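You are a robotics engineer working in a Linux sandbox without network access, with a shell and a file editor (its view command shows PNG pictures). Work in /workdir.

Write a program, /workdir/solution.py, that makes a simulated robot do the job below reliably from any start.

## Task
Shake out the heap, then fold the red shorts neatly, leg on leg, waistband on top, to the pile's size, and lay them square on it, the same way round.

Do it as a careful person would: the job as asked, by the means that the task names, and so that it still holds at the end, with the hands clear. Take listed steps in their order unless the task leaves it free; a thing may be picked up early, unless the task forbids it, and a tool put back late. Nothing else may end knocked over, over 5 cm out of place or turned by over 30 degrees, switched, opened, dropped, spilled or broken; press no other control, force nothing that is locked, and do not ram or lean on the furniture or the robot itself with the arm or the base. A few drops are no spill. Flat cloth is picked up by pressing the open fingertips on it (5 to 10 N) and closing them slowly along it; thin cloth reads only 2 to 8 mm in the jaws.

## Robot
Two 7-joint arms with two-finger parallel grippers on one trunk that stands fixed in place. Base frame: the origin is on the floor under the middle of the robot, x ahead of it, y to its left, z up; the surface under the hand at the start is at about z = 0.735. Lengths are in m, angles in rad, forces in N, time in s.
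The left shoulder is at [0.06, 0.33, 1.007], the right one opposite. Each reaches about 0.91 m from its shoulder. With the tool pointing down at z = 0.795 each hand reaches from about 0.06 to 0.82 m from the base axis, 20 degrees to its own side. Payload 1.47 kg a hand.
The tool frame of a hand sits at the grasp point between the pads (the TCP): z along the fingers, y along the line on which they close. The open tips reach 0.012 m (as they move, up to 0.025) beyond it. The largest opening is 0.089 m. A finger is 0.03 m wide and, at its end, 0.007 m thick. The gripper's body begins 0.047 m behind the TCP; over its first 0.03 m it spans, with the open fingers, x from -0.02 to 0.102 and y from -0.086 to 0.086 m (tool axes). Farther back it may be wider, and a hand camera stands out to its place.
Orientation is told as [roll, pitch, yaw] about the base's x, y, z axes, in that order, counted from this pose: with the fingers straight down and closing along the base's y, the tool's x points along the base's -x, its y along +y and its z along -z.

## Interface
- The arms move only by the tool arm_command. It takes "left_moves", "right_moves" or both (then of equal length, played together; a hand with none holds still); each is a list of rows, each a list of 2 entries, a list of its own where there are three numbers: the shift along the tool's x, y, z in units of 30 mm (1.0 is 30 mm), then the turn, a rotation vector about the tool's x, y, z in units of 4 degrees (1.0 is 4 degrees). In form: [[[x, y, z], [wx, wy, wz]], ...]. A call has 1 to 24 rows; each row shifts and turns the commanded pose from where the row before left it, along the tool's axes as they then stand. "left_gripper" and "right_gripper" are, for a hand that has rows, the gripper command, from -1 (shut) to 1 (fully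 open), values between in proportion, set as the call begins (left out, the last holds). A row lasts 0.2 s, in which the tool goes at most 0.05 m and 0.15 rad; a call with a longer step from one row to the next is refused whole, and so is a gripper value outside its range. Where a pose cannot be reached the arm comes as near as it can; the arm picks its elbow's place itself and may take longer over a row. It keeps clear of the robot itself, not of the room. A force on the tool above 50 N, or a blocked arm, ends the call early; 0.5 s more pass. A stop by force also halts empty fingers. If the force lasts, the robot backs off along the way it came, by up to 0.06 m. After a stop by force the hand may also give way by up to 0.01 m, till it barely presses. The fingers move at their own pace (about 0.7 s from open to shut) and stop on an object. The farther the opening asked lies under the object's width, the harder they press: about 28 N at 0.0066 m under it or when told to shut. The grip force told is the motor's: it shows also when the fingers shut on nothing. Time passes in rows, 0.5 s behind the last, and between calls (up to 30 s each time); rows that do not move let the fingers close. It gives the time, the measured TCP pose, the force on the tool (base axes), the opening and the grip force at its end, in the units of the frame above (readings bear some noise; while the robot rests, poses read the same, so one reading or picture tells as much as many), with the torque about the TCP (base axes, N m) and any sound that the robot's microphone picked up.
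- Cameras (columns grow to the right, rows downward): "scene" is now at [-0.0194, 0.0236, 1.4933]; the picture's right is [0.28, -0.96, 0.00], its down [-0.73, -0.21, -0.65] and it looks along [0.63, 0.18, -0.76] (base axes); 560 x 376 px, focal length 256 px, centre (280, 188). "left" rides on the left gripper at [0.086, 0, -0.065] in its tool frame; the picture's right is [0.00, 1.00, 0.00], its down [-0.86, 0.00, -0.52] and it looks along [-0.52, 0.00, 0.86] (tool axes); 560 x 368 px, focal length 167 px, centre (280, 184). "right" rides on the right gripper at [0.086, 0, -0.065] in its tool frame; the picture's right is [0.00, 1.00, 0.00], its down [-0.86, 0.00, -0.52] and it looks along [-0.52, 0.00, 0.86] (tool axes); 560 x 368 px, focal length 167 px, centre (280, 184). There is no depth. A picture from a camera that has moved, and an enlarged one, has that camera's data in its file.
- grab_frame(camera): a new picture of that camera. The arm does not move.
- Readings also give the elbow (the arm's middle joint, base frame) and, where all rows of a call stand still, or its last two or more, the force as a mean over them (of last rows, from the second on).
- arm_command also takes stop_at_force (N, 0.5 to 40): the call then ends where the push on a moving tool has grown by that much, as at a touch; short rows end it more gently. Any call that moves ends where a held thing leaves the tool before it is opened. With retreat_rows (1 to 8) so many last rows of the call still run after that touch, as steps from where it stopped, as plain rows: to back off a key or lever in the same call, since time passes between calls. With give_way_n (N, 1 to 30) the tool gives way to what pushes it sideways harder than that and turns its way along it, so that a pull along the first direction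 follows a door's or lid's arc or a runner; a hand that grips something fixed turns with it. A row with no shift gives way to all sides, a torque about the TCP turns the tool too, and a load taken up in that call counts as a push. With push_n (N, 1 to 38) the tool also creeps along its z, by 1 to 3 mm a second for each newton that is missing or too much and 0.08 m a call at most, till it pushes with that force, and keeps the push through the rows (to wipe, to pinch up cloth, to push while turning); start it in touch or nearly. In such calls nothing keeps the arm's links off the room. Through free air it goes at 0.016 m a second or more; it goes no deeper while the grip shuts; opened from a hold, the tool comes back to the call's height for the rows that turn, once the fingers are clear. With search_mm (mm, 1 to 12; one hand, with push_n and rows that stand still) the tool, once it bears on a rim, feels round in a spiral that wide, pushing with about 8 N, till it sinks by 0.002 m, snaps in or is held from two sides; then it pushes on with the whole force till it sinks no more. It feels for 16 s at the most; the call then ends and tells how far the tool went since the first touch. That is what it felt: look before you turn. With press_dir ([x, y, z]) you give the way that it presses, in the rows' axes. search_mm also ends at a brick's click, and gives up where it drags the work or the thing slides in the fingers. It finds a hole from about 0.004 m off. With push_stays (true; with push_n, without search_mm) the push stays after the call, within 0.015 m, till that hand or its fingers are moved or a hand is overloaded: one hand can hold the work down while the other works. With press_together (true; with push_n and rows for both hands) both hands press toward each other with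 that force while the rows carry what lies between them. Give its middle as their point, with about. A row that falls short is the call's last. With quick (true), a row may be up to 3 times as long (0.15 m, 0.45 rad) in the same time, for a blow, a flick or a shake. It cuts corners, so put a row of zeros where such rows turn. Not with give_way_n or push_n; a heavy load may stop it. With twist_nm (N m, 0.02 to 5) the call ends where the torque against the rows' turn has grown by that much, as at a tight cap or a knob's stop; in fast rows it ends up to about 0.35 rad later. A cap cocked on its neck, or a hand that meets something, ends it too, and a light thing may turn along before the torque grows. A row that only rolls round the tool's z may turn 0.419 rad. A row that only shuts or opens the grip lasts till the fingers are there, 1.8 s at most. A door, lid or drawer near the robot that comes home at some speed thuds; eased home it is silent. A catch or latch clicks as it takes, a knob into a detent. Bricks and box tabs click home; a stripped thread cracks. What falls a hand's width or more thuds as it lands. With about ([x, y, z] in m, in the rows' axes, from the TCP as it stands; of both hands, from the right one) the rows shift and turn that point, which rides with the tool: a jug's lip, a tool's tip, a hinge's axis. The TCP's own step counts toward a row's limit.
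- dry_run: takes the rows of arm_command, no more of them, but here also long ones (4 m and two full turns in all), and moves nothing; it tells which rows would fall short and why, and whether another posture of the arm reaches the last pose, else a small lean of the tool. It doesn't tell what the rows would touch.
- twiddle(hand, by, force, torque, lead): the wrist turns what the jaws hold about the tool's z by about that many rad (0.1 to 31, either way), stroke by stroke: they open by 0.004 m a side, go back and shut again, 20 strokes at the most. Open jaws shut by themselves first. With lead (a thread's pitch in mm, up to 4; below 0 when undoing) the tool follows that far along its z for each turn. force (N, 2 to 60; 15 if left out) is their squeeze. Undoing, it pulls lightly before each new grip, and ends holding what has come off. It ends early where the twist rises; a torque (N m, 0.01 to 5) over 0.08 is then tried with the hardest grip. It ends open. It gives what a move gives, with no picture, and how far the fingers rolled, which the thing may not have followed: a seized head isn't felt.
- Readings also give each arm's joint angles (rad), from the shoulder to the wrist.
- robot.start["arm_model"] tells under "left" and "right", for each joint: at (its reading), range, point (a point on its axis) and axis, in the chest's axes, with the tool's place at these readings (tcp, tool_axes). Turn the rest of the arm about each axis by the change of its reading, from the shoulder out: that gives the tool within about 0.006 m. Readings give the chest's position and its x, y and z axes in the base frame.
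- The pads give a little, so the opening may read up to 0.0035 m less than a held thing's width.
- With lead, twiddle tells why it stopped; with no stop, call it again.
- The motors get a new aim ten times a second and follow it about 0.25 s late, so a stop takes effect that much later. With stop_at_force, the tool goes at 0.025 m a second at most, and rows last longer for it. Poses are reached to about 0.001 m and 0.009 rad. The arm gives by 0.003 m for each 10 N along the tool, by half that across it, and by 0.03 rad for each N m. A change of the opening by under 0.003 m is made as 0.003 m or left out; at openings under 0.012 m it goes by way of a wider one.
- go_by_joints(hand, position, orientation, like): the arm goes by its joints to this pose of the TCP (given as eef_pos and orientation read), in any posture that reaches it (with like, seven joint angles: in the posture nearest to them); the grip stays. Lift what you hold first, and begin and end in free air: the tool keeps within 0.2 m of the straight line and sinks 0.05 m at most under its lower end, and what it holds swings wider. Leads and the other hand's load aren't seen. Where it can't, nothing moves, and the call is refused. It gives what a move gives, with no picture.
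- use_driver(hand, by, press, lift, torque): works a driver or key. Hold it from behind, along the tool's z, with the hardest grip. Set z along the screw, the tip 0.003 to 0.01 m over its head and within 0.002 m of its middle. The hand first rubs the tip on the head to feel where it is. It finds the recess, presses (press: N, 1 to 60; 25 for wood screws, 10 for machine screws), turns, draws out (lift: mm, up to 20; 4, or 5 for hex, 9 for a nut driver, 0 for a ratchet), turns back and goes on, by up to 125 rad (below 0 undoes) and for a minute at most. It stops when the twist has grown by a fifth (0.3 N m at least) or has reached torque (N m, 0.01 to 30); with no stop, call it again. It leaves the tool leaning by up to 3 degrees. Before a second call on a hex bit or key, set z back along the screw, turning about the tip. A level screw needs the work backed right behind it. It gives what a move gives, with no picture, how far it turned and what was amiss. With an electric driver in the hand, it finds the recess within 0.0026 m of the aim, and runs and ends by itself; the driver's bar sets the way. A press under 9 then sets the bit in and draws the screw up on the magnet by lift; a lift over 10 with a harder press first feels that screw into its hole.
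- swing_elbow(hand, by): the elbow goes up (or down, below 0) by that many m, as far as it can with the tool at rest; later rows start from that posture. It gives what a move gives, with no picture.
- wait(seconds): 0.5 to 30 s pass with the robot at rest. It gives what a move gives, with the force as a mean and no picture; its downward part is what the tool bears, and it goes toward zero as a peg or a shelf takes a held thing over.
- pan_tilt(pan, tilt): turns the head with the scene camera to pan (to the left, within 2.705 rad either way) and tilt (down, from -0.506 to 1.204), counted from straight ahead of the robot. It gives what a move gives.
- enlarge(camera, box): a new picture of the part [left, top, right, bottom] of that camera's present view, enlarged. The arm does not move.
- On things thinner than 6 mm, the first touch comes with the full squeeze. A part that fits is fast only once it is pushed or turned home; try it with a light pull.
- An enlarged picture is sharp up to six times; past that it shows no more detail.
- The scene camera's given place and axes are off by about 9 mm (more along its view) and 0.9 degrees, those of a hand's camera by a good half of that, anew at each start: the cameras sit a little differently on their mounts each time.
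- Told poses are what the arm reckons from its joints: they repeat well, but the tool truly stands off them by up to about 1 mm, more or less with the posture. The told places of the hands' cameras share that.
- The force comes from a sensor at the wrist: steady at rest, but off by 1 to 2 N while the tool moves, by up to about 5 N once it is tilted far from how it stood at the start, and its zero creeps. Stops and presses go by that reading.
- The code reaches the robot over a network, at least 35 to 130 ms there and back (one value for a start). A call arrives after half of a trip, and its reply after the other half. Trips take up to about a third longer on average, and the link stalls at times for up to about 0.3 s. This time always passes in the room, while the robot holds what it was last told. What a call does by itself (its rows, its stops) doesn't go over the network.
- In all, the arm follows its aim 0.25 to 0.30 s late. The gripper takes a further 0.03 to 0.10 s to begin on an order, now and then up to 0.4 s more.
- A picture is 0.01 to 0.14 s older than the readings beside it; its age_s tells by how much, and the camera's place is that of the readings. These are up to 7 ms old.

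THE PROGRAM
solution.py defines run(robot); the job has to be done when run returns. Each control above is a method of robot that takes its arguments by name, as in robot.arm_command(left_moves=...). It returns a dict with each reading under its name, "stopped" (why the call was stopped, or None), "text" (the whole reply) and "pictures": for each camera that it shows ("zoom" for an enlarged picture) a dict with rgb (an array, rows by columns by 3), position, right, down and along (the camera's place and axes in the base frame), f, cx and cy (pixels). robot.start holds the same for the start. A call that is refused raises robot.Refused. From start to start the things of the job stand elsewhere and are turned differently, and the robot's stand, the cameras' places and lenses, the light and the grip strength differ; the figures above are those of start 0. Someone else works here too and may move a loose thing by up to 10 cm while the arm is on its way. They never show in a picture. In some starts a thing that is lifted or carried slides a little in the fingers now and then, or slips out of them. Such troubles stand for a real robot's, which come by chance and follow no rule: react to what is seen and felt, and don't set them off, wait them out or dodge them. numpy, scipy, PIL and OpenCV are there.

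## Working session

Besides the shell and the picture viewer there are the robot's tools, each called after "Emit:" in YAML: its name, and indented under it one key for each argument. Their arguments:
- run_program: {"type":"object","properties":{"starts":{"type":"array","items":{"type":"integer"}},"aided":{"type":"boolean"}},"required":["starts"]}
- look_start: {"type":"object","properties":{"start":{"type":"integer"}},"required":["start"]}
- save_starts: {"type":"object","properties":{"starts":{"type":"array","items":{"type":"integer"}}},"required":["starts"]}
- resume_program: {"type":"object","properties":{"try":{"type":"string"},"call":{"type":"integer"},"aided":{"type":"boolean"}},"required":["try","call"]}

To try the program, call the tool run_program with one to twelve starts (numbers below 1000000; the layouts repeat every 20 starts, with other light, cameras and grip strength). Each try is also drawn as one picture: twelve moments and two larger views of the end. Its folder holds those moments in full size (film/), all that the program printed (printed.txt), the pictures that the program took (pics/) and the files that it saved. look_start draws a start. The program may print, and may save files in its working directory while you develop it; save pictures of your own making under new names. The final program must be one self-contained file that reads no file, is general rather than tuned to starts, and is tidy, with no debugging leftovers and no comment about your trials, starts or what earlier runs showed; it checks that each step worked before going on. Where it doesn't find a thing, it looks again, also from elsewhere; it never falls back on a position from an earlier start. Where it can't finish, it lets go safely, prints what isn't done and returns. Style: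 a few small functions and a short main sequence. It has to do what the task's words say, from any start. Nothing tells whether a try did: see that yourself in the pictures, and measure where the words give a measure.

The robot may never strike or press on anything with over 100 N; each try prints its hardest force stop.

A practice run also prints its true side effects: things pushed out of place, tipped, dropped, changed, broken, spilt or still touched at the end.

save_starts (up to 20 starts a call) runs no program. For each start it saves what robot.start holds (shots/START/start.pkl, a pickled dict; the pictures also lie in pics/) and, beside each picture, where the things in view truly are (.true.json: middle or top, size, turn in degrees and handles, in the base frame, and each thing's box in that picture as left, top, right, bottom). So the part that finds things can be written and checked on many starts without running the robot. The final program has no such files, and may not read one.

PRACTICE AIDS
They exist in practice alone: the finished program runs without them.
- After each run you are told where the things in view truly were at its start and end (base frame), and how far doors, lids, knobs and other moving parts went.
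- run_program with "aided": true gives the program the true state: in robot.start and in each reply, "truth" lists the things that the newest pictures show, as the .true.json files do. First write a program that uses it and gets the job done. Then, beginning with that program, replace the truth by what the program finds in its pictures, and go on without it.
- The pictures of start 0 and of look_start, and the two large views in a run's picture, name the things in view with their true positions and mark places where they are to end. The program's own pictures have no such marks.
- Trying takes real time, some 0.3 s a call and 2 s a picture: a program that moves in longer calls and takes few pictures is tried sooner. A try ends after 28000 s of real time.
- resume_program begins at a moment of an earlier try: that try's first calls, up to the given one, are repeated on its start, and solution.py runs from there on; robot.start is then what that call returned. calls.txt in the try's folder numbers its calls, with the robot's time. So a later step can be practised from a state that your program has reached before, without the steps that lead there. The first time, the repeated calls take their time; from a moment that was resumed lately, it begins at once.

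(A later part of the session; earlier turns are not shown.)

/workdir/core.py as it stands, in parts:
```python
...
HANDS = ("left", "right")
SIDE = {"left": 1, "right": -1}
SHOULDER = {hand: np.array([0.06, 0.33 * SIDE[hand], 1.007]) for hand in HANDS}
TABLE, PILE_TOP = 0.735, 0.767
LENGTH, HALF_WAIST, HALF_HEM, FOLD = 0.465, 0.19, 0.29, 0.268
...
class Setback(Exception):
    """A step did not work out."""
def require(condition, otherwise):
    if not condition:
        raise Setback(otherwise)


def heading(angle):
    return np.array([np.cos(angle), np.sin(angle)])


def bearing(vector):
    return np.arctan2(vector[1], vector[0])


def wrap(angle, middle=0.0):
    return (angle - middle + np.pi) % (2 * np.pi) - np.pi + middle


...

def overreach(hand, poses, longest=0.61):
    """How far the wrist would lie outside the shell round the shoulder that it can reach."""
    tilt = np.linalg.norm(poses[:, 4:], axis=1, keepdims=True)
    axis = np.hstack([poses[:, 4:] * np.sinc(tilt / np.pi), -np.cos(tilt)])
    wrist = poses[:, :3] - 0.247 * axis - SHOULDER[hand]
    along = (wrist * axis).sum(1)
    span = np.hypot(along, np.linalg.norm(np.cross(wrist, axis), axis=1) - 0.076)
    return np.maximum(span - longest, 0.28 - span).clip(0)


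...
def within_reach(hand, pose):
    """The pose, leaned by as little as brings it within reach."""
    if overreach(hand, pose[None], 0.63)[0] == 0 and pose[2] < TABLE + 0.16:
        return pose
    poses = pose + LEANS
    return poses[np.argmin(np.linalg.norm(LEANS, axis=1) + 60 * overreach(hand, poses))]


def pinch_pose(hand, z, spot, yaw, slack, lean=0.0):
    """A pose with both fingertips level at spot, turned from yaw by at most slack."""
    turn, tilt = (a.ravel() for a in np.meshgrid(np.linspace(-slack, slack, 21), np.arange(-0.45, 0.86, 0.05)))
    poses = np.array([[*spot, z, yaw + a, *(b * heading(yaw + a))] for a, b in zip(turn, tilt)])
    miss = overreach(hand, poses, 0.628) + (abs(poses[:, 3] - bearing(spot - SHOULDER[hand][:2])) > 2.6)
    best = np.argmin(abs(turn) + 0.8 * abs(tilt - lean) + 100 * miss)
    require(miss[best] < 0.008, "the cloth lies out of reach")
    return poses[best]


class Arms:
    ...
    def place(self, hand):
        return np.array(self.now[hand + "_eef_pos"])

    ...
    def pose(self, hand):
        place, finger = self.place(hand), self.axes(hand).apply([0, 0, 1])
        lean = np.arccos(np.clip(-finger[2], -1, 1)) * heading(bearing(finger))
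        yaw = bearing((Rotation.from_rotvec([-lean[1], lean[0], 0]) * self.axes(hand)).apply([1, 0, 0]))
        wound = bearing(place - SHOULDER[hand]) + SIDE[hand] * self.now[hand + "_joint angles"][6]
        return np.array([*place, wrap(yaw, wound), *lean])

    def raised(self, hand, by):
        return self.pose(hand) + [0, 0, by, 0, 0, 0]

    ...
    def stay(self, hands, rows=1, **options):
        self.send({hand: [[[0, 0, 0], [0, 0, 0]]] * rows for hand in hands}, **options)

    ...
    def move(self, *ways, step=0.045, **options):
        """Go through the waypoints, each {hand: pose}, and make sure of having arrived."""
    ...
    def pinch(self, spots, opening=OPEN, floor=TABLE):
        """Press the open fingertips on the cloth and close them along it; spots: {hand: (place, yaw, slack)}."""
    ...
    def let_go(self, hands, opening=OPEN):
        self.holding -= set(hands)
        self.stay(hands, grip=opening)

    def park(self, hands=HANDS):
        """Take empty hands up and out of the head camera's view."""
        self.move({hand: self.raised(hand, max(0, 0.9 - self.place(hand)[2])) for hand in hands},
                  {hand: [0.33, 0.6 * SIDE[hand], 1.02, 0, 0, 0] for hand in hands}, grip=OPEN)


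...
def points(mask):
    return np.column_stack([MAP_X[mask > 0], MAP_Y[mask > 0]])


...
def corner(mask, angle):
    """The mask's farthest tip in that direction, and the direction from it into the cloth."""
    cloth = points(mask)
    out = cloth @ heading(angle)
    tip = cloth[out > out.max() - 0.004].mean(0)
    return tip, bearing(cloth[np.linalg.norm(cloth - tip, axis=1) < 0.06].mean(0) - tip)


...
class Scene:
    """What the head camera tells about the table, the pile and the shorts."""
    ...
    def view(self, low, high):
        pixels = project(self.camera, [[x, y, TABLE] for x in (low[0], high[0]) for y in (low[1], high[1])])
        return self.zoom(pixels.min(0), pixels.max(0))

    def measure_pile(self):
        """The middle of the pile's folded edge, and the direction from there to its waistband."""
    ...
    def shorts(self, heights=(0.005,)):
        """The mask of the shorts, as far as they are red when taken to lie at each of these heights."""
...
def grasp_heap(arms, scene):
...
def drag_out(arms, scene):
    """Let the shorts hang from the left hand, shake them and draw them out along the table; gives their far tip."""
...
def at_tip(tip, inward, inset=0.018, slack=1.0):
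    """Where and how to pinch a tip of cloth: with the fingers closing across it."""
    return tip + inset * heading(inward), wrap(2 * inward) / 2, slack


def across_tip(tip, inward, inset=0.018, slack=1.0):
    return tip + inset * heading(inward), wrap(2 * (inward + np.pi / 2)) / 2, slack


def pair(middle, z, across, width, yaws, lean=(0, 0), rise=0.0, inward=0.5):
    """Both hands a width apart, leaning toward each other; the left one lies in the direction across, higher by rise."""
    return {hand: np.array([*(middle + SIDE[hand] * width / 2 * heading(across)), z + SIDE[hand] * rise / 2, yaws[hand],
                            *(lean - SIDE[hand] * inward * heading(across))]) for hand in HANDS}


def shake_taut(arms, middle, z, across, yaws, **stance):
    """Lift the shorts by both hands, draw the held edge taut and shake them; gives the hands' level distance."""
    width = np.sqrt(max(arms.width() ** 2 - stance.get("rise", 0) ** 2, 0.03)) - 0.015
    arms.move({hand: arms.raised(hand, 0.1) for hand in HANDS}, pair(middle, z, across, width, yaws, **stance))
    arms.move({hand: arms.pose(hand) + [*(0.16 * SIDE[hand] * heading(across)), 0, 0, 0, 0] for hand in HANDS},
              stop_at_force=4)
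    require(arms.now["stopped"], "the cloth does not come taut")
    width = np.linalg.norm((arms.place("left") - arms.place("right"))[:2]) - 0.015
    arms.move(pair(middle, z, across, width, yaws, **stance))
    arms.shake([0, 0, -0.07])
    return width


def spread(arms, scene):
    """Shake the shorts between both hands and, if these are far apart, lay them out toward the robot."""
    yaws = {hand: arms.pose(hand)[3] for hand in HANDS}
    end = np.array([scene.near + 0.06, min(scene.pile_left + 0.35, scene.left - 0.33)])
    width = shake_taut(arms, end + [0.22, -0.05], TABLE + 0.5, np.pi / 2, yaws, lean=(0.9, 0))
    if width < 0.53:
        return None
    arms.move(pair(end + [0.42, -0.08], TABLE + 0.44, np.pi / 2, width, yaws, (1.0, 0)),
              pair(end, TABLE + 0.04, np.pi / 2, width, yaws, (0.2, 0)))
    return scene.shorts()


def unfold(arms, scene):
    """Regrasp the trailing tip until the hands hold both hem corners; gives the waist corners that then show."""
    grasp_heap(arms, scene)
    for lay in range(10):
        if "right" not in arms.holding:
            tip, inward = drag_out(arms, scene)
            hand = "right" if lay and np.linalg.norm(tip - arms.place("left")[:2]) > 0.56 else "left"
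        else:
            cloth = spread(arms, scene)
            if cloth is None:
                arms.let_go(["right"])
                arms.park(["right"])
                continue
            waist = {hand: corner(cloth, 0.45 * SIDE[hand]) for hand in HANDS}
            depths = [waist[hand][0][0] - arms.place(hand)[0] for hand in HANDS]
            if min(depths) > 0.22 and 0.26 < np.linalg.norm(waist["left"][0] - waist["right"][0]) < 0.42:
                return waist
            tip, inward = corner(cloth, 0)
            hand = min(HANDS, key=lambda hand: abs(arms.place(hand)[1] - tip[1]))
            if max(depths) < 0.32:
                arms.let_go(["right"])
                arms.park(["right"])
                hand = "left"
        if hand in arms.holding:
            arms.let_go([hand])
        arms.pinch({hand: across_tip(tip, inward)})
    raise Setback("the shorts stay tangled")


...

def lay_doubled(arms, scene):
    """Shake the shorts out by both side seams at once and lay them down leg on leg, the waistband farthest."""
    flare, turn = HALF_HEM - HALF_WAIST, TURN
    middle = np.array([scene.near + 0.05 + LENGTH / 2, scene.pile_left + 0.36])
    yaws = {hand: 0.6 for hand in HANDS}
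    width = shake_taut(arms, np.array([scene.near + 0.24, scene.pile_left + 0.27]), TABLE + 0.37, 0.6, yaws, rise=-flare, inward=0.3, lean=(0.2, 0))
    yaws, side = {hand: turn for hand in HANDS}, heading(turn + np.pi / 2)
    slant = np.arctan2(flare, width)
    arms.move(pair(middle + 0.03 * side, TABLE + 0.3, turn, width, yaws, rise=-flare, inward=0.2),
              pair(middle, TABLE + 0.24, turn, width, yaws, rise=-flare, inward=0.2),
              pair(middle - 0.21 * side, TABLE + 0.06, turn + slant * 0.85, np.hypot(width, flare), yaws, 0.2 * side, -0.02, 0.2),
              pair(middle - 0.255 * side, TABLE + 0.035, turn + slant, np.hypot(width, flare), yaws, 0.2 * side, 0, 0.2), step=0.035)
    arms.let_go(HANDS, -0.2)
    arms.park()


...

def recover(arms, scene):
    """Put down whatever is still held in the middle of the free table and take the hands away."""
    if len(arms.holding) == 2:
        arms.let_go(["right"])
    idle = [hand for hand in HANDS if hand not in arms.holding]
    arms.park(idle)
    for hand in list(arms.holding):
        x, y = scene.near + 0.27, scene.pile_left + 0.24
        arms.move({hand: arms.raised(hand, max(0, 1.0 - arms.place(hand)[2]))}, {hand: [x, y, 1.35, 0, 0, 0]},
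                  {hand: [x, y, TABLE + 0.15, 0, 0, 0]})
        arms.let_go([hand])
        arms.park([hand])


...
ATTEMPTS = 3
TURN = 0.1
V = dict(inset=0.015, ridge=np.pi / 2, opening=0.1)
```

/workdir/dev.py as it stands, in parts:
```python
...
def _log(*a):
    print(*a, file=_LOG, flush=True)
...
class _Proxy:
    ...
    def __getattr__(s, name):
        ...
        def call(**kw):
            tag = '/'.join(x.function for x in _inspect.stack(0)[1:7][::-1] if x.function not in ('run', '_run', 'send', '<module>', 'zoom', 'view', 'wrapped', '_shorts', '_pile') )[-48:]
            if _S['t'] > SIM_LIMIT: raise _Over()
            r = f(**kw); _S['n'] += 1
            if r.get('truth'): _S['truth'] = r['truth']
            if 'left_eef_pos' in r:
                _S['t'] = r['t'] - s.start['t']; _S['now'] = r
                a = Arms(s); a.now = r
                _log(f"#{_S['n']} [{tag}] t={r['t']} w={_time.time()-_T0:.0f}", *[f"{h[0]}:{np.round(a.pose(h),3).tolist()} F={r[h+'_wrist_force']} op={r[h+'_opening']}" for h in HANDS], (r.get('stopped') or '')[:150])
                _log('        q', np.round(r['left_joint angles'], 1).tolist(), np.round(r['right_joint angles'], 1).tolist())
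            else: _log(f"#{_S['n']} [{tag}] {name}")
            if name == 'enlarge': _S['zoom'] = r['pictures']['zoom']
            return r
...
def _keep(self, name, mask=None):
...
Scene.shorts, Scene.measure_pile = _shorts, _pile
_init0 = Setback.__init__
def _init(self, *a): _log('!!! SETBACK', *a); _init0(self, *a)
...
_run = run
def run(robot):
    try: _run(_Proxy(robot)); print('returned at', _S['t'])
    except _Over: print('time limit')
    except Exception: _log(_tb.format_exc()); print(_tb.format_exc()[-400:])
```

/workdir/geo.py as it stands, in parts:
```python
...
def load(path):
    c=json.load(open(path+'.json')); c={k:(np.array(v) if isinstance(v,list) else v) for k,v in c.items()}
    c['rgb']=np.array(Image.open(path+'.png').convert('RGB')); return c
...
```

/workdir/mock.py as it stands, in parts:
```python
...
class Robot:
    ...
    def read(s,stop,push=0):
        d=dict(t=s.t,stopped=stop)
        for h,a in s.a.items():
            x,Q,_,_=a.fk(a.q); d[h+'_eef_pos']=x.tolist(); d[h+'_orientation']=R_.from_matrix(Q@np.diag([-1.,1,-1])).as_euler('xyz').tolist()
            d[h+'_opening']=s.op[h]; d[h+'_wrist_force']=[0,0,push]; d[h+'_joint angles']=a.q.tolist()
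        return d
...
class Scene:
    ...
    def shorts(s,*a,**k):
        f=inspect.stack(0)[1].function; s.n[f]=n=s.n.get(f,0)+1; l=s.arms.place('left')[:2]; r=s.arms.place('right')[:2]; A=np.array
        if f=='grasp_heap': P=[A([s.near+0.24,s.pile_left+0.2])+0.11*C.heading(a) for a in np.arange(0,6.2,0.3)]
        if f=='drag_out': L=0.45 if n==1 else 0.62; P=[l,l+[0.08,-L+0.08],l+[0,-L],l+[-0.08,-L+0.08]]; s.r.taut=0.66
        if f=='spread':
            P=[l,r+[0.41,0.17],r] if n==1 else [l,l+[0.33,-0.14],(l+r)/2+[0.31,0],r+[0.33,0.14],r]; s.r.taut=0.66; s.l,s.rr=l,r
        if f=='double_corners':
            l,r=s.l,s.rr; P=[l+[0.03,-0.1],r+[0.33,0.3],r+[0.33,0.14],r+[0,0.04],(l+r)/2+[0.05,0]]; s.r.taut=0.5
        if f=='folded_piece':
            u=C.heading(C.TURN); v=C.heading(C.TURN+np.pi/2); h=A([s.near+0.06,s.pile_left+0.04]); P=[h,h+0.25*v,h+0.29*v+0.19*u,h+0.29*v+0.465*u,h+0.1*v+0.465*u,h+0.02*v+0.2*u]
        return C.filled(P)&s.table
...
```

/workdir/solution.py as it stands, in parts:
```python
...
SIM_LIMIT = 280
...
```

```bash
cd /workdir; python3 - <<'E'
s=open('core.py').read()
a=s.index('def unfold(arms, scene):'); b=s.index('def recover(arms, scene):')
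new='''def reachable(hand, spot):
    return np.linalg.norm(spot - SHOULDER[hand][:2]) < 0.83


def unfold(arms, scene):
    """Regrasp the trailing tip until the hands hold both hem corners; gives the waist corners that then show."""
    grasp_heap(arms, scene)
    for lay in range(12):
        if "right" not in arms.holding:
            tip, inward = drag_out(arms, scene)
            hand = "right" if lay and np.linalg.norm(tip - arms.place("left")[:2]) > 0.56 else "left"
        else:
            cloth = spread(arms, scene)
            if cloth is None:
                arms.let_go(["right"])
                arms.park(["right"])
                continue
            waist = {hand: corner(cloth, 0.45 * SIDE[hand]) for hand in HANDS}
            depths = [waist[hand][0][0] - arms.place(hand)[0] for hand in HANDS]
            if min(depths) > 0.22 and 0.26 < np.linalg.norm(waist["left"][0] - waist["right"][0]) < 0.42:
                return waist
            tip, inward = corner(cloth, 0)
            hand = min(HANDS, key=lambda hand: abs(arms.place(hand)[1] - tip[1]))
            if max(depths) < 0.32 or not reachable(hand, tip):
                arms.let_go(HANDS)
                arms.park(["right"])
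                hand = "left"
                if max(depths) >= 0.32:
                    tip, inward = corner(scene.shorts(), -2.0)
        if hand in arms.holding:
            arms.let_go([hand])
        arms.pinch({hand: across_tip(tip, inward, slack=1.57)})
    raise Setback("the shorts stay tangled")


def lay_corner(arms, source, target):
    """Fold one corner over onto another."""
    spot, _, _ = at_tip(*source, inset=V["inset"])
    way = target[0] - source[0]
    arms.pinch({"left": (spot, wrap(2 * (bearing(way) + V["ridge"])) / 2, 1.2)}, opening=V["opening"])
    start = arms.pose("left")
    goal = np.array([*(target[0] + 0.006 * heading(target[1])), TABLE + 0.035, start[3], 0, 0])
    arc = [start + (goal - start) * part + [0, 0, height, 0, 0, 0] for part, height in ((0.1, 0.07), (0.45, 0.15), (0.9, 0.06), (1, 0))]
    arms.move(*({"left": pose} for pose in arc), step=0.035)
    arms.let_go(["left"], -0.2)


def double_corners(arms, scene, waist):
    """Lay waist corner on waist corner and hem corner on hem corner, and take hold of both pairs."""
    arms.move({"right": arms.pose("right") + [0, 0.05, 0, 0, 0, 0]})
    arms.let_go(HANDS)
    arms.park(["right"])
    lay_corner(arms, waist["left"], waist["right"])
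    arms.park(["left"])
    cloth = scene.shorts()
    hem = corner(cloth, -2.0)
    lay_corner(arms, corner(cloth, 2.0), hem)
    seam = bearing(waist["right"][0] - hem[0])
    arms.pinch({"left": (hem[0] + 0.026 * heading(hem[1]), seam, 0.4)}, opening=0.5)
    spot = waist["right"][0] + 0.026 * heading(waist["right"][1])
    arms.move({"left": arms.raised("left", 0.06)}, {"left": [*(spot + 0.36 * heading(2.45)), TABLE + 0.14, seam - 0.6, 0, -0.5]})
    arms.pinch({"right": (spot, seam, 0.6)}, opening=0.5)


def lay_doubled(arms, scene):
    """Shake the shorts out by both side seams at once and lay them down leg on leg, the waistband on the right."""
    flare = HALF_HEM - HALF_WAIST
    for turn in np.arange(-1.1, -1.6, -0.05):
        ahead, left = heading(turn), heading(turn + np.pi / 2)
        hem = np.array([scene.near + 0.05, scene.pile_left + 0.05 - (flare * left + LENGTH * ahead)[1]])
        if np.linalg.norm(hem + (HALF_HEM + 0.03) * left + LENGTH * ahead - SHOULDER["right"][:2]) < 0.86:
            break
    yaws, across, middle = {hand: turn for hand in HANDS}, turn + np.pi, hem + LENGTH / 2 * ahead
    width = shake_taut(arms, middle + 0.18 * left, TABLE + 0.37, across, yaws, rise=flare, lean=0.6 * left)
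    slant, seam = np.arctan2(flare, width), np.hypot(width, flare)
    arms.move(pair(middle + (HALF_HEM + 0.04) * left, TABLE + 0.28, across, width, yaws, 0.8 * left, flare, 0.3),
              pair(middle + (HALF_HEM + 0.02) * left, TABLE + 0.24, across, width, yaws, 0.8 * left, flare, 0.3),
              pair(middle + 0.1 * left, TABLE + 0.06, across + 0.85 * slant, seam, yaws, 0.5 * left, 0.02, 0.3),
              pair(middle + flare / 2 * left, TABLE + 0.035, across + slant, seam, yaws, 0.5 * left, 0, 0.3), step=0.035)
    arms.let_go(HANDS, -0.2)
    arms.park()
    return turn


def folded_piece(scene, turn):
    """The shorts folded leg on leg: their points, and the direction along their folded edge to the waistband."""
    cloth = points(scene.shorts((0.003, 0.015)))
    along, across = cloth @ heading(turn), cloth @ heading(turn + np.pi / 2)
    stations = along.max() - np.arange(0.06, 0.25, 0.01)
    return cloth, turn + np.arctan(np.polyfit(stations, [across[abs(along - s) < 0.004].max() for s in stations], 1)[0])


def fold_onto_pile(arms, scene, turn):
    """Pick the shorts up along the crosswise fold and draw them onto the pile, waistband on top."""
    cloth, angle = folded_piece(scene, turn)
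    require(0.42 < np.ptp(cloth @ heading(angle)) < 0.52, "the shorts do not lie leg on leg")
    scene.measure_pile()
    ahead, left = heading(angle), heading(angle + np.pi / 2)
    fold = np.percentile(cloth @ ahead, 99.5) - FOLD
    edge = cloth[abs(cloth @ ahead - fold) < 0.01] @ left
    ends = {"left": edge.max() - 0.018, "right": edge.min() + 0.02}
    arms.pinch({hand: (fold * ahead + ends[hand] * left, angle + np.pi / 2, 0.1, {"left": 0.0, "right": 0.6}[hand]) for hand in HANDS},
               floor=TABLE + 0.004)
    width, final = arms.width(), scene.pile_angle

    def line(middle, z, direction, lean, sway):
        poses = pair(middle, z, direction + np.pi / 2, width, dict.fromkeys(HANDS, direction + np.pi / 2),
                     lean * heading(direction) + sway * heading(direction + np.pi / 2), inward=0.3)
        poses["left"][3] = min(poses["left"][3], bearing(poses["left"][:2] - SHOULDER["left"][:2]) + 2.45)
        return poses

    start = (arms.place("left") + arms.place("right"))[:2] / 2
    goal = scene.pile_corner - (0.024 + width / 2) * heading(final + np.pi / 2) + 0.015 * heading(final)
    over = goal + 0.25 * heading(final)
    out = over + width / 2 * heading(final + np.pi / 2) - SHOULDER["left"][:2]
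    over -= max(0, np.linalg.norm(out) - 0.875) * heading(bearing(out))
    arms.move(line(start, TABLE + 0.12, angle, 0, 0.3), line(start + [0.02, -0.08], PILE_TOP + 0.27, angle + 0.6 * (final - angle), 0.4, 0.2),
              line(over, PILE_TOP + 0.3, final, 0.7, -0.2), step=0.035)
    arms.stay(HANDS, 4)
    arms.move(line(over, PILE_TOP + 0.275, final, 0.7, -0.2), line(goal + 0.03 * heading(final), PILE_TOP + 0.07, final, 0.45, -0.2),
              line(goal, PILE_TOP + 0.04, final, 0.45, -0.2), step=0.025)
    arms.let_go(HANDS, -0.3)
    arms.move(line(goal - 0.04 * heading(final), PILE_TOP + 0.09, final, 0.3, -0.2))
    arms.park()
    scene.measure_pile()


'''
s=s[:a]+new+s[b:]
s=s.replace("""            lay_doubled(arms, scene)
            fold_onto_pile(arms, scene)
""","""            fold_onto_pile(arms, scene, lay_doubled(arms, scene))
""").replace("TURN = 0.1\n","").replace("scene.near + 0.06, min(","scene.near + 0.05, min(")
open('core.py','w').write(s)
m=open('mock.py').read()
m=m.replace("u=C.heading(C.TURN); v=C.heading(C.TURN+np.pi/2); h=A([s.near+0.06,s.pile_left+0.04]);","T=inspect.stack(0)[1].frame.f_locals['turn']; u=C.heading(T); v=C.heading(T+np.pi/2); h=A([s.near+0.04,s.pile_left+0.05-(0.1*v+0.465*u)[1]]);")
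m=m.replace("P=[l,r+[0.41,0.17],r] if n==1 else","P=[l,r+[0.41,0.17],r] if n==1 else [l,l+[0.41,-0.17],r] if n==2 else")
m=m.replace("        if f=='double_corners':","        if f=='unfold': P=[s.l,s.rr+[0.41,0.17],s.rr]\n        if f=='double_corners':")
m=m.replace("l+[0.33,-0.14],(l+r)/2+[0.31,0],r+[0.33,0.14]","l+[0.32,-0.16],(l+r)/2+[0.30,0],r+[0.32,0.12]")
open('mock.py','w').write(m)
E
(python3 mock.py 0 1 2 3 4 5 6 7 8 9 > m0.txt & python3 mock.py 10 11 12 13 14 15 16 17 18 19 > m1.txt; wait); cat m0.txt m1.txt > m.txt; grep -c BAD m.txt; grep -v BAD m.txt | tr '\n' ';'; grep BAD m.txt | cut -c1-300 | head -30
```

```text
8
0 done 228;1 done 206;2 done 209;3 done 209;4 done 216;5 done 210;6 done 234;Starting over: the cloth lies out of reach;7 done 141;8 done 229;9 done 206;10 done 209;11 done 209;12 done 208;13 done 209;14 done 211;15 done 208;16 done 229;17 done 228;18 done 209;19 done 207;2 BAD 200.0 fold_onto_pile {'err': 0.269, 'arm': 0.109, 'body': 0.167, 'low': 0.082, 'wall': 0.258, 'dq': 0.966} l[0.32, -0.03, 0.81, 1.51, 0.36, -0.23] q[1.9, 0.2, -1.0, 2.6, -0.6, 0.0, 3.0] r[0.34, -0.27, 0.81, 1.64, -0.25, -0.05] q[0.2, -0.1, 0.0, 2.7, 0.0, 0.9, -1.4]
4 BAD 182.4 lay_doubled {'err': 0.0, 'arm': 0.28, 'body': 0.17, 'low': 0.034, 'wall': 0.057, 'dq': 0.246} l[0.31, 0.18, 0.77, -1.1, 0.18, 0.59] q[0.8, 0.1, 0.1, 2.6, -0.7, 0.9, 0.3] r[0.62, -0.21, 0.77, -1.1, 0.26, 0.46] q[-0.0, 0.5, 0.2, 2.0, 0.9, 0.4, 0.4]
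6 BAD 199.8 lay_doubled {'err': 0.026, 'arm': 0.393, 'body': 0.191, 'low': 0.04, 'wall': 0.149, 'dq': 0.205} l[0.38, 0.51, 0.77, -1.29, 0.46, -0.46] q[-0.9, 0.2, 0.1, 2.6, 1.1, 0.7, -3.0] r[0.58, 0.05, 0.77, -1.35, 0.36, 0.38] q[0.5, 0.7, 0.2, 2.0, 0.2, 0.0, 1.7]
8 BAD 229.4 fold_onto_pile/park {'err': 0.0, 'arm': 0.136, 'body': 0.185, 'low': 0.161, 'wall': 0.428, 'dq': 0.804} l[0.33, 0.6, 1.02, 0.0, -0.0, -0.0] q[-2.4, 1.0, 2.1, 2.1, -0.8, 1.7, -0.0] r[0.33, -0.6, 1.02, -0.0, -0.0, -0.0] q[-0.8, -0.3, -0.0, 2.2, -0.0, 1.2, -0.8]
12 BAD 200.8 fold_onto_pile {'err': 0.009, 'arm': 0.134, 'body': 0.153, 'low': 0.065, 'wall': 0.175, 'dq': 0.267} l[0.43, -0.28, 0.81, 1.43, 0.59, -0.32] q[1.4, 0.8, -0.5, 1.6, -0.4, 0.2, 3.0] r[0.52, -0.51, 0.81, 1.89, 0.39, 0.25] q[-0.9, 0.3, 0.4, 2.3, 0.7, 0.4, -3.0]
13 BAD 201.6 fold_onto_pile {'err': 0.038, 'arm': 0.131, 'body': 0.132, 'low': 0.065, 'wall': 0.207, 'dq': 0.327} l[0.39, -0.25, 0.81, 1.4, 0.6, -0.31] q[1.6, 0.7, -0.6, 1.9, -0.4, 0.1, 3.0] r[0.48, -0.48, 0.81, 1.81, 0.38, 0.25] q[-0.9, 0.1, 0.5, 2.5, 0.9, 0.4, -3.0]
13 BAD 202.4 fold_onto_pile/let_go/stay {'err': 0.006, 'arm': 0.131, 'body': 0.132, 'low': 0.065, 'wall': 0.422, 'dq': 0.123} l[0.39, -0.25, 0.81, 1.4, 0.6, -0.31] q[1.6, 0.7, -0.6, 1.9, -0.4, 0.1, 3.0] r[0.48, -0.48, 0.81, 1.79, 0.38, 0.25] q[-0.8, 0.1, 0.4, 2.5, 0.9, 0.4, -3.0]
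14 BAD 178.8 lay_doubled {'err': 0.0, 'arm': 0.274, 'body': 0.168, 'low': 0.032, 'wall': 0.057, 'dq': 0.189} l[0.32, 0.21, 0.77, -1.1, 0.03, 0.56] q[0.6, 0.1, 0.1, 2.6, -0.6, 0.9, 0.1] r[0.63, -0.18, 0.77, -1.1, 0.26, 0.46] q[0.0, 0.6, 0.2, 2.0, 0.9, 0.4, 0.4]
```

```bash
cd /workdir; python3 - <<'E'
s=open('core.py').read()
s=s.replace('''def overreach(hand, poses, longest=0.61):''','''def overreach(hand, poses, shortest=0.28, longest=0.61):''').replace("0.28 - span","shortest - span")
s=s.replace("overreach(hand, pose[None], 0.63)","overreach(hand, pose[None], 0.21, 0.63)").replace("overreach(hand, poses, 0.628)","overreach(hand, poses, 0.215, 0.628)")
a=s.index('def pair('); b=s.index('def shake_taut')
s=s[:a]+'''def pair(middle, z, across, width, yaws, lean=0.0, rise=0.0, inward=0.0):
    """Both hands a width apart, the left one in the direction across and higher by rise.

    The fingers point away from their shoulders by lean and toward each other by inward."""
    poses = {}
    for hand in HANDS:
        out = SIDE[hand] * heading(across)
        spot = middle + width / 2 * out
        tilt = lean * heading(bearing(spot - SHOULDER[hand][:2])) - inward * out
        poses[hand] = np.array([*spot, z + SIDE[hand] * rise / 2, yaws[hand], *tilt])
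    return poses


'''+s[b:]
s=s.replace("yaws, lean=(0.9, 0))","yaws, lean=0.9, inward=0.5)").replace("yaws, (1.0, 0))","yaws, 1.0, inward=0.5)").replace("yaws, (0.2, 0))","yaws, 0.0, inward=0.5)")
s=s.replace("lean=0.6 * left)","lean=0.6)").replace("0.8 * left, flare, 0.3)","0.8, flare)").replace("0.5 * left, 0.02, 0.3)","0.45, 0.02)").replace("0.5 * left, 0, 0.3)","0.45)")
s=s.replace('''    arms.pinch({hand: (fold * ahead + ends[hand] * left, angle + np.pi / 2, 0.1, {"left": 0.0, "right": 0.6}[hand]) for hand in HANDS},''',
'''    arms.pinch({hand: (fold * ahead + ends[hand] * left, angle - SIDE[hand] * np.pi / 2, 0.1, {"left": 0.1, "right": 0.6}[hand]) for hand in HANDS},''')
a=s.index('    def line(middle, z'); b=s.index('    start = (arms.place("left") + arms.place("right"))[:2] / 2\n    goal = scene')
s=s[:a]+'''    def line(middle, z, direction, lean, inward=0.1):
        yaws = {hand: direction - SIDE[hand] * np.pi / 2 for hand in HANDS}
        return pair(middle, z, direction + np.pi / 2, width, yaws, lean, inward=inward)

'''+s[b:]
s=s.replace("angle, 0, 0.3), line(","angle, 0.25, 0.35), line(").replace("0.4, 0.2),\n","0.45, 0.3),\n").replace(", -0.2), step",") , step").replace("0.7, -0.2)","0.7)").replace("0.45, -0.2)","0.45)").replace("0.3, -0.2))","0.3))").replace(") , step","), step")
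open('core.py','w').write(s)
E
sed -n '/^def fold_onto_pile/,/^def recover/p' core.py; (python3 mock.py 0 1 2 3 4 5 6 7 8 9 > m0.txt & python3 mock.py 10 11 12 13 14 15 16 17 18 19 > m1.txt; wait); cat m0.txt m1.txt > m.txt; grep -c BAD m.txt; grep -v BAD m.txt | tr '\n' ';'; grep BAD m.txt | cut -c1-300 | head -30
```

```text
def fold_onto_pile(arms, scene, turn):
    """Pick the shorts up along the crosswise fold and draw them onto the pile, waistband on top."""
    cloth, angle = folded_piece(scene, turn)
    require(0.42 < np.ptp(cloth @ heading(angle)) < 0.52, "the shorts do not lie leg on leg")
    scene.measure_pile()
    ahead, left = heading(angle), heading(angle + np.pi / 2)
    fold = np.percentile(cloth @ ahead, 99.5) - FOLD
    edge = cloth[abs(cloth @ ahead - fold) < 0.01] @ left
    ends = {"left": edge.max() - 0.018, "right": edge.min() + 0.02}
    arms.pinch({hand: (fold * ahead + ends[hand] * left, angle - SIDE[hand] * np.pi / 2, 0.1, {"left": 0.1, "right": 0.6}[hand]) for hand in HANDS},
               floor=TABLE + 0.004)
    width, final = arms.width(), scene.pile_angle

    def line(middle, z, direction, lean, inward=0.1):
        yaws = {hand: direction - SIDE[hand] * np.pi / 2 for hand in HANDS}
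        return pair(middle, z, direction + np.pi / 2, width, yaws, lean, inward=inward)

    start = (arms.place("left") + arms.place("right"))[:2] / 2
    goal = scene.pile_corner - (0.024 + width / 2) * heading(final + np.pi / 2) + 0.015 * heading(final)
    over = goal + 0.25 * heading(final)
    out = over + width / 2 * heading(final + np.pi / 2) - SHOULDER["left"][:2]
    over -= max(0, np.linalg.norm(out) - 0.875) * heading(bearing(out))
    arms.move(line(start, TABLE + 0.12, angle, 0.25, 0.35), line(start + [0.02, -0.08], PILE_TOP + 0.27, angle + 0.6 * (final - angle), 0.45, 0.3),
              line(over, PILE_TOP + 0.3, final, 0.7), step=0.035)
    arms.stay(HANDS, 4)
    arms.move(line(over, PILE_TOP + 0.275, final, 0.7), line(goal + 0.03 * heading(final), PILE_TOP + 0.07, final, 0.45),
              line(goal, PILE_TOP + 0.04, final, 0.45), step=0.025)
    arms.let_go(HANDS, -0.3)
    arms.move(line(goal - 0.04 * heading(final), PILE_TOP + 0.09, final, 0.3))
    arms.park()
    scene.measure_pile()


def recover(arms, scene):
2
Starting over: the cloth lies out of reach;0 done 201;1 done 208;Starting over: the cloth lies out of reach;2 done 181;3 done 210;4 done 212;5 done 210;Starting over: the cloth lies out of reach;6 done 206;7 done 217;Starting over: the cloth lies out of reach;8 done 201;9 done 208;10 done 208;11 done 208;12 done 208;13 done 207;14 done 210;15 done 208;Starting over: the cloth lies out of reach;16 done 201;Starting over: the cloth lies out of reach;17 done 200;18 done 210;19 done 208;11 BAD 203.4 fold_onto_pile {'err': 0.0, 'arm': 0.065, 'body': 0.126, 'low': 0.108, 'wall': 0.347, 'dq': 0.856} l[0.52, -0.14, 0.86, -1.94, 0.18, -0.31] q[0.7, 0.5, 0.0, 1.8, 0.2, 0.5, -1.3] r[0.43, -0.36, 0.86, 1.2, 0.33, 0.07] q[-0.3, -0.3, 0.2, 2.8, 0.5,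 0.3, -1.7]
15 BAD 204.0 fold_onto_pile {'err': 0.0, 'arm': 0.066, 'body': 0.146, 'low': 0.108, 'wall': 0.372, 'dq': 0.734} l[0.49, -0.15, 0.86, -1.73, 0.18, -0.32] q[0.8, 0.5, 0.0, 1.9, 0.2, 0.4, -1.0] r[0.45, -0.39, 0.86, 1.41, 0.31, 0.05] q[-0.3, -0.2, 0.1, 2.7, 0.4, 0.3, -1.9]
```

```bash
cd /workdir; sed -i 's/bearing(spot - SHOULDER\[hand\]\[:2\])) > 2.6)/bearing(spot - SHOULDER[hand][:2])) > 2.8)/; s/angle - SIDE\[hand\] \* np.pi \/ 2, 0.1, {"left"/angle - SIDE[hand] * np.pi \/ 2, 0.4, {"left"/' core.py
python3 - <<'E'
import pickle
s=open('/workdir/core.py').read()
s=s.replace('''        yaws = {hand: direction - SIDE[hand] * np.pi / 2 for hand in HANDS}
''','''        yaws = {hand: direction + grips[hand] for hand in HANDS}
''').replace('''    width, final = arms.width(), scene.pile_angle
''','''    width, final, grips = arms.width(), scene.pile_angle, {hand: arms.pose(hand)[3] - angle for hand in HANDS}
''')
open('/workdir/core.py','w').write(s)
d=open('/workdir/dev.py').read()
keys={tuple(round(x,3) for x in pickle.load(open(f'/workdir/shots/{i}/start.pkl','rb'))['left_eef_pos'][:2]):i for i in range(20)}
d=d.replace("_init0 = Setback.__init__",'''_scene0 = Scene.__init__
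def _scene(self, *a): _S['scene'] = self; _scene0(self, *a)
Scene.__init__ = _scene
def _snap(name):
    sc = _S.get('scene')
    if sc is None or not hasattr(sc, 'pile_left'): return
    sc.view([sc.near - 0.02, sc.pile_left - (0.45 if 'onto_pile' in name else 0.1)], [sc.near + 0.62, sc.left]); _keep(sc, name)
def _after(cls, fn, callers):
    f0 = getattr(cls, fn)
    def wrapped(self, *a, **k):
        who = _inspect.stack(0)[1].function
        if who == 'shake_taut': who = _inspect.stack(0)[2].function
        try: return f0(self, *a, **k)
        finally:
            if who in callers and _S['t'] <= SIM_LIMIT: _snap(f'x_{who}_{fn}')
    setattr(cls, fn, wrapped)
_after(Arms, 'pinch', ('lay_corner', 'double_corners', 'fold_onto_pile'))
_after(Arms, 'let_go', ('lay_corner', 'double_corners', 'lay_doubled', 'fold_onto_pile'))
_after(Arms, 'shake', ('lay_doubled',))
_after(Arms, 'stay', ('fold_onto_pile',))
_KEYS = %r
def _start_no(robot):
    p = robot.start['left_eef_pos']
    k = min(_KEYS, key=lambda k: abs(k[0] - p[0]) + abs(k[1] - p[1]))
    return _KEYS[k]
_init0 = Setback.__init__''' % keys)
d=d.replace("    try: _run(_Proxy(robot))","    _variant(_start_no(robot))\n    try: _run(_Proxy(robot))")
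open('/workdir/dev.py','w').write(d)
E
cat > variant.py <<'E'
def _variant(n):
    V.update(ridge=[np.pi / 2, 0.0][n % 2], inset=[0.015, 0.022][n // 2 % 2])
    _log('variant', n, V)
E
cat > build.sh <<'E'
#!/bin/bash
cd /workdir; (cat core.py; echo "SIM_LIMIT = ${1:-330}"; cat variant.py dev.py) > solution.py; python3 -m py_compile solution.py && echo built
E
(python3 mock.py 0 2 6 > m0.txt & python3 mock.py 8 16 17 > m1.txt; wait); cat m0.txt m1.txt | cut -c1-300; ./build.sh 250
```

```text
0 done 230
2 done 211
6 BAD 212.6 fold_onto_pile/pinch {'err': 0.0, 'arm': 0.02, 'body': 0.136, 'low': 0.057, 'wall': 0.227, 'dq': 0.223} l[0.68, 0.37, 0.77, -2.72, -0.09, -0.04] q[-0.1, 0.8, 0.0, 1.4, 0.0, 1.0, -2.8] r[0.44, 0.31, 0.77, 0.22, 0.59, 0.13] q[1.2, 1.0, -0.1, 1.2, -0.6, 0.6, 1.4]
6 done 235
8 BAD 225.2 fold_onto_pile {'err': 0.0, 'arm': 0.068, 'body': 0.137, 'low': 0.108, 'wall': 0.424, 'dq': 0.767} l[0.42, -0.04, 0.86, -1.42, 0.22, -0.31] q[0.8, 0.1, 0.0, 2.4, 0.2, 0.3, -0.8] r[0.44, -0.28, 0.86, 1.64, 0.29, 0.14] q[-0.0, -0.3, 0.2, 2.8, 0.4, 0.3, -1.9]
8 done 229
16 done 229
17 done 229
built
```

Emit:
run_program:
  starts: [0,1,2,3,4,5,6,7,10,11,12,13]
  aided: true

```text
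start 0: the program ran to its end; ended at 255 s after 111 calls; force stops 0; side effects: shorts is still touched; picture: runs/007_start0/film.png
truly, at the start (base frame, m): red football shorts middle [0.581, 0.169, 0.768], its own corners (two of the hem, then the upper outer ends) [[0.53, 0.179, 0.736], [0.535, 0.061, 0.736], [0.644, 0.047, 0.739], [0.671, 0.197, 0.738]], the middle of its top edge [0.6, 0.092, 0.736], 18% lying open; folded red shorts middle [0.667, -0.266, 0.759], turned -79.0 degrees; folded red shorts middle [0.661, -0.261, 0.743], turned -81.0 degrees
truly, at the end (base frame, m): red football shorts middle [0.509, 0.142, 0.773], its own corners (two of the hem, then the upper outer ends) [[0.344, 0.184, 0.765], [0.381, 0.259, 0.773], [0.689, 0.025, 0.754], [0.658, 0.002, 0.765]], the middle of its top edge [0.697, 0.152, 0.755], 22% lying open; folded red shorts middle [0.661, -0.261, 0.743], turned -81.0 degrees; folded red shorts middle [0.667, -0.266, 0.759], turned -79.0 degrees
truly, parts that move: light switch rocker turns from -7 (shut) to 7 (open) degrees: 7 at the start, 7 to 7 on the way, 7 at the end
time limit

start 1: the program ran to its end; ended at 254 s after 108 calls; force stops 0; side effects: kit towel was pushed out of place; shorts is still touched; picture: runs/007_start1/film.png
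truly, at the start (base frame, m): red football shorts middle [0.529, 0.051, 0.768], its own corners (two of the hem, then the upper outer ends) [[0.58, 0.042, 0.736], [0.575, 0.159, 0.736], [0.466, 0.173, 0.739], [0.439, 0.024, 0.738]], the middle of its top edge [0.51, 0.128, 0.736], 18% lying open; folded red shorts middle [0.579, -0.278, 0.759], turned -83.0 degrees; folded red shorts middle [0.572, -0.276, 0.743], turned -86.0 degrees
truly, at the end (base frame, m): red football shorts middle [0.49, 0.415, 0.752], its own corners (two of the hem, then the upper outer ends) [[0.38, 0.447, 0.756], [0.459, 0.457, 0.768], [0.466, 0.159, 0.739], [0.481, 0.283, 0.746]], the middle of its top edge [0.625, 0.26, 0.754], 32% lying open; towel middle [0.728, 0.231, 0.744], its own corners [[0.84, 0.401, 0.736], [0.812, 0.273, 0.736], [0.709, 0.014, 0.736], [0.683, 0.278, 0.736]], 40% lying open
truly, parts that move: light switch rocker turns from -7 (shut) to 7 (open) degrees: 7 at the start, 7 to 7 on the way, 7 at the end
Starting over: the fingers missed the cloth
time limit

start 2: the program ran to its end; ended at 252 s after 102 calls; force stops 0; side effects: shorts is still touched; picture: runs/007_start2/film.png
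truly, at the start (base frame, m): red football shorts middle [0.481, 0.219, 0.768], its own corners (two of the hem, then the upper outer ends) [[0.43, 0.229, 0.736], [0.435, 0.111, 0.736], [0.544, 0.097, 0.739], [0.571, 0.246, 0.738]], the middle of its top edge [0.5, 0.142, 0.736], 18% lying open; folded red shorts middle [0.451, -0.158, 0.759], turned -86.0 degrees; folded red shorts middle [0.444, -0.158, 0.743], turned -88.0 degrees
truly, at the end (base frame, m): red football shorts middle [0.441, 0.292, 0.777], its own corners (two of the hem, then the upper outer ends) [[0.307, 0.364, 0.851], [0.298, 0.404, 0.88], [0.61, 0.174, 0.75], [0.616, 0.159, 0.742]], the middle of its top edge [0.626, 0.289, 0.755], 20% lying open; folded red shorts middle [0.444, -0.158, 0.743], turned -88.0 degrees; folded red shorts middle [0.451, -0.158, 0.759], turned -86.0 degrees
truly, parts that move: light switch rocker turns from -7 (shut) to 7 (open) degrees: 7 at the start, 7 to 7 on the way, 7 at the end
time limit

start 3: the program ran to its end; ended at 253 s after 105 calls; force stops 0; side effects: shorts is still touched; picture: runs/007_start3/film.png
truly, at the start (base frame, m): red football shorts middle [0.529, 0.051, 0.768], its own corners (two of the hem, then the upper outer ends) [[0.58, 0.041, 0.736], [0.575, 0.159, 0.736], [0.466, 0.173, 0.739], [0.439, 0.024, 0.738]], the middle of its top edge [0.51, 0.128, 0.736], 18% lying open; folded red shorts middle [0.543, -0.327, 0.759], turned -110.0 degrees; folded red shorts middle [0.548, -0.313, 0.743], turned -113.0 degrees
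truly, at the end (base frame, m): red football shorts middle [0.492, 0.251, 0.751], its own corners (two of the hem, then the upper outer ends) [[0.569, 0.384, 0.736], [0.468, 0.085, 0.736], [0.564, 0.051, 0.751], [0.512, 0.088, 0.779]], the middle of its top edge [0.431, 0.107, 0.747], 30% lying open; folded red shorts middle [0.548, -0.313, 0.743], turned -113.0 degrees; folded red shorts middle [0.543, -0.327, 0.759], turned -110.0 degrees
truly, parts that move: light switch rocker turns from -7 (shut) to 7 (open) degrees: 7 at the start, 7 to 7 on the way, 7 at the end
time limit

start 4: the program ran to its end; ended at 250 s after 107 calls; force stops 0; side effects: none; picture: runs/007_start4/film.png
truly, at the start (base frame, m): red football shorts middle [0.531, 0.019, 0.768], its own corners (two of the hem, then the upper outer ends) [[0.48, 0.029, 0.736], [0.485, -0.089, 0.736], [0.594, -0.103, 0.739], [0.621, 0.046, 0.738]], the middle of its top edge [0.55, -0.058, 0.736], 18% lying open; folded red shorts middle [0.609, -0.428, 0.759], turned -99.0 degrees
truly, at the end (base frame, m): red football shorts middle [0.494, 0.008, 0.744], its own corners (two of the hem, then the upper outer ends) [[0.605, 0.294, 0.76], [0.351, -0.193, 0.743], [0.626, -0.131, 0.747], [0.646, -0.106, 0.751]], the middle of its top edge [0.659, 0.042, 0.736], 48% lying open; folded red shorts middle [0.609, -0.428, 0.759], turned -99.0 degrees; folded red shorts middle [0.605, -0.419, 0.743], turned -102.0 degrees
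truly, parts that move: light switch rocker turns from -7 (shut) to 7 (open) degrees: 7 at the start, 7 to 7 on the way, 7 at the end
time limit

start 5: the program ran to its end; ended at 229 s after 97 calls; force stops 0; side effects: shorts is still touched; picture: runs/007_start5/film.png
truly, at the start (base frame, m): red football shorts middle [0.581, 0.069, 0.768], its own corners (two of the hem, then the upper outer ends) [[0.53, 0.079, 0.736], [0.535, -0.039, 0.736], [0.644, -0.053, 0.739], [0.671, 0.097, 0.738]], the middle of its top edge [0.6, -0.008, 0.736], 18% lying open; folded red shorts middle [0.607, -0.381, 0.759], turned -93.0 degrees; folded red shorts middle [0.599, -0.379, 0.743], turned -95.0 degrees
truly, at the end (base frame, m): red football shorts middle [0.534, -0.027, 0.761], its own corners (two of the hem, then the upper outer ends) [[0.373, -0.196, 0.751], [0.406, -0.119, 0.939], [0.759, -0.033, 0.756], [0.721, -0.051, 0.736]], the middle of its top edge [0.739, 0.051, 0.749], 36% lying open; folded red shorts middle [0.607, -0.381, 0.759], turned -93.0 degrees; folded red shorts middle [0.599, -0.379, 0.743], turned -95.0 degrees
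truly, parts that move: light switch rocker turns from -7 (shut) to 7 (open) degrees: 7 at the start, 7 to 7 on the way, 7 at the end
Starting over: an arm did not get through
Starting over: an arm did not get through
Starting over: an arm did not get through
returned at 229.2

start 6: the program ran to its end; ended at 252 s after 108 calls; force stops 0; side effects: shorts is still touched; picture: runs/007_start6/film.png
truly, at the start (base frame, m): red football shorts middle [0.581, 0.219, 0.768], its own corners (two of the hem, then the upper outer ends) [[0.53, 0.229, 0.736], [0.535, 0.111, 0.736], [0.644, 0.097, 0.739], [0.671, 0.247, 0.738]], the middle of its top edge [0.6, 0.142, 0.736], 18% lying open; folded red shorts middle [0.581, -0.174, 0.759], turned -74.0 degrees; folded red shorts middle [0.572, -0.167, 0.743], turned -76.0 degrees
truly, at the end (base frame, m): red football shorts middle [0.618, 0.331, 1.019], its own corners (two of the hem, then the upper outer ends) [[0.555, 0.478, 1.116], [0.563, 0.51, 1.158], [0.656, 0.125, 1.01], [0.639, 0.134, 1.036]], the middle of its top edge [0.648, 0.13, 0.915], 13% lying open; folded red shorts middle [0.581, -0.174, 0.759], turned -74.0 degrees; folded red shorts middle [0.572, -0.167, 0.743], turned -76.0 degrees; light switch rocker middle [0.985, 0.6, 1.193], turned to 7.0 degrees (shut -7.0, open 7.0)
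truly, parts that move: light switch rocker turns from -7 (shut) to 7 (open) degrees: 7 at the start, 7 to 7 on the way, 7 at the end
time limit

start 7: the program ran to its end; ended at 251 s after 106 calls; force stops 0; side effects: shorts is still touched; picture: runs/007_start7/film.png
truly, at the start (base frame, m): red football shorts middle [0.431, 0.019, 0.768], its own corners (two of the hem, then the upper outer ends) [[0.38, 0.029, 0.736], [0.385, -0.089, 0.736], [0.494, -0.103, 0.739], [0.521, 0.046, 0.738]], the middle of its top edge [0.45, -0.058, 0.736], 18% lying open; folded red shorts middle [0.463, -0.397, 0.759], turned -99.0 degrees; folded red shorts middle [0.458, -0.388, 0.743], turned -101.0 degrees
truly, at the end (base frame, m): red football shorts middle [0.413, 0.276, 0.752], its own corners (two of the hem, then the upper outer ends) [[0.289, 0.464, 0.736], [0.419, 0.05, 0.751], [0.529, 0.127, 0.74], [0.367, 0.206, 0.739]], the middle of its top edge [0.449, 0.257, 0.738], 33% lying open; folded red shorts middle [0.463, -0.397, 0.759], turned -99.0 degrees; folded red shorts middle [0.458, -0.388, 0.743], turned -101.0 degrees; towel middle [0.697, 0.418, 0.753], its own corners [[0.735, 0.457, 0.736], [0.778, 0.349, 0.736], [0.717, 0.304, 0.736], [0.624, 0.479, 0.736]], 30% lying open
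truly, parts that move: light switch rocker turns from -7 (shut) to 7 (open) degrees: 7 at the start, 7 to 7 on the way, 7 at the end
Starting over: the cloth slipped from the fingers
time limit

start 10: the program ran to its end; ended at 252 s after 107 calls; force stops 0; side effects: none; picture: runs/007_start10/film.png
truly, at the start (base frame, m): red football shorts middle [0.581, 0.019, 0.768], its own corners (two of the hem, then the upper outer ends) [[0.53, 0.029, 0.736], [0.535, -0.089, 0.736], [0.644, -0.103, 0.739], [0.671, 0.047, 0.738]], the middle of its top edge [0.6, -0.058, 0.736], 18% lying open; folded red shorts middle [0.664, -0.326, 0.759], turned -97.0 degrees; folded red shorts middle [0.657, -0.319, 0.743], turned -99.0 degrees
truly, at the end (base frame, m): red football shorts middle [0.583, 0.116, 0.744], its own corners (two of the hem, then the upper outer ends) [[0.659, 0.397, 0.757], [0.381, -0.096, 0.763], [0.742, 0.014, 0.736], [0.762, 0.039, 0.768]], the middle of its top edge [0.74, 0.178, 0.744], 49% lying open
truly, parts that move: light switch rocker turns from -7 (shut) to 7 (open) degrees: 7 at the start, 7 to 7 on the way, 7 at the end
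time limit

start 11: the program ran to its end; ended at 253 s after 111 calls; force stops 0; side effects: shorts is still touched; picture: runs/007_start11/film.png
truly, at the start (base frame, m): red football shorts middle [0.531, 0.119, 0.768], its own corners (two of the hem, then the upper outer ends) [[0.48, 0.129, 0.736], [0.485, 0.011, 0.736], [0.594, -0.003, 0.739], [0.621, 0.146, 0.738]], the middle of its top edge [0.55, 0.042, 0.736], 18% lying open; folded red shorts middle [0.62, -0.32, 0.759], turned -111.0 degrees; folded red shorts middle [0.626, -0.306, 0.743], turned -114.0 degrees
truly, at the end (base frame, m): red football shorts middle [0.464, 0.474, 0.758], its own corners (two of the hem, then the upper outer ends) [[0.604, 0.399, 0.748], [0.406, 0.331, 0.736], [0.382, 0.385, 0.736], [0.465, 0.364, 0.744]], the middle of its top edge [0.429, 0.439, 0.736], 24% lying open; towel middle [0.797, 0.518, 0.753], its own corners [[0.835, 0.557, 0.736], [0.878, 0.449, 0.736], [0.817, 0.404, 0.736], [0.724, 0.579, 0.736]], 30% lying open
truly, parts that move: light switch rocker turns from -7 (shut) to 7 (open) degrees: 7 at the start, 7 to 7 on the way, 7 at the end
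Starting over: an arm did not get through
time limit

start 12: the program ran to its end; ended at 253 s after 117 calls; force stops 0; side effects: shorts is still touched; picture: runs/007_start12/film.png
truly, at the start (base frame, m): red football shorts middle [0.529, 0.051, 0.768], its own corners (two of the hem, then the upper outer ends) [[0.58, 0.042, 0.736], [0.575, 0.159, 0.736], [0.466, 0.173, 0.739], [0.439, 0.024, 0.738]], the middle of its top edge [0.51, 0.128, 0.736], 18% lying open; folded red shorts middle [0.592, -0.368, 0.759], turned -70.0 degrees; folded red shorts middle [0.58, -0.358, 0.743], turned -73.0 degrees
truly, at the end (base frame, m): red football shorts middle [0.496, 0.219, 0.754], its own corners (two of the hem, then the upper outer ends) [[0.468, 0.091, 0.737], [0.473, 0.529, 0.756], [0.399, 0.247, 0.743], [0.541, -0.04, 0.744]], the middle of its top edge [0.414, 0.096, 0.749], 35% lying open; towel middle [0.797, 0.468, 0.753], its own corners [[0.835, 0.507, 0.736], [0.878, 0.399, 0.736], [0.817, 0.354, 0.736], [0.724, 0.529, 0.736]], 30% lying open; folded red shorts middle [0.58, -0.358, 0.743], turned -73.0 degrees; folded red shorts middle [0.592, -0.368, 0.759], turned -70.0 degrees
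truly, parts that move: light switch rocker turns from -7 (shut) to 7 (open) degrees: 7 at the start, 7 to 7 on the way, 7 at the end
Starting over: the shorts do not lie leg on leg
time limit

start 13: the program ran to its end; ended at 252 s after 113 calls; force stops 0; side effects: shorts is still touched; picture: runs/007_start13/film.png
truly, at the start (base frame, m): red football shorts middle [0.529, 0.051, 0.768], its own corners (two of the hem, then the upper outer ends) [[0.58, 0.042, 0.736], [0.575, 0.159, 0.736], [0.466, 0.173, 0.739], [0.439, 0.024, 0.738]], the middle of its top edge [0.51, 0.128, 0.736], 18% lying open; folded red shorts middle [0.552, -0.335, 0.759], turned -69.0 degrees; folded red shorts middle [0.539, -0.325, 0.743], turned -72.0 degrees
truly, at the end (base frame, m): red football shorts middle [0.587, 0.103, 0.772], its own corners (two of the hem, then the upper outer ends) [[0.55, 0.078, 0.742], [0.55, 0.076, 0.736], [0.452, 0.057, 0.739], [0.551, 0.101, 0.872]], the middle of its top edge [0.504, 0.083, 0.784], 17% lying open; folded red shorts middle [0.552, -0.335, 0.759], turned -69.0 degrees; folded red shorts middle [0.539, -0.325, 0.743], turned -72.0 degrees
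Starting over: an arm did not get through
Starting over: an arm did not get through
time limit
```

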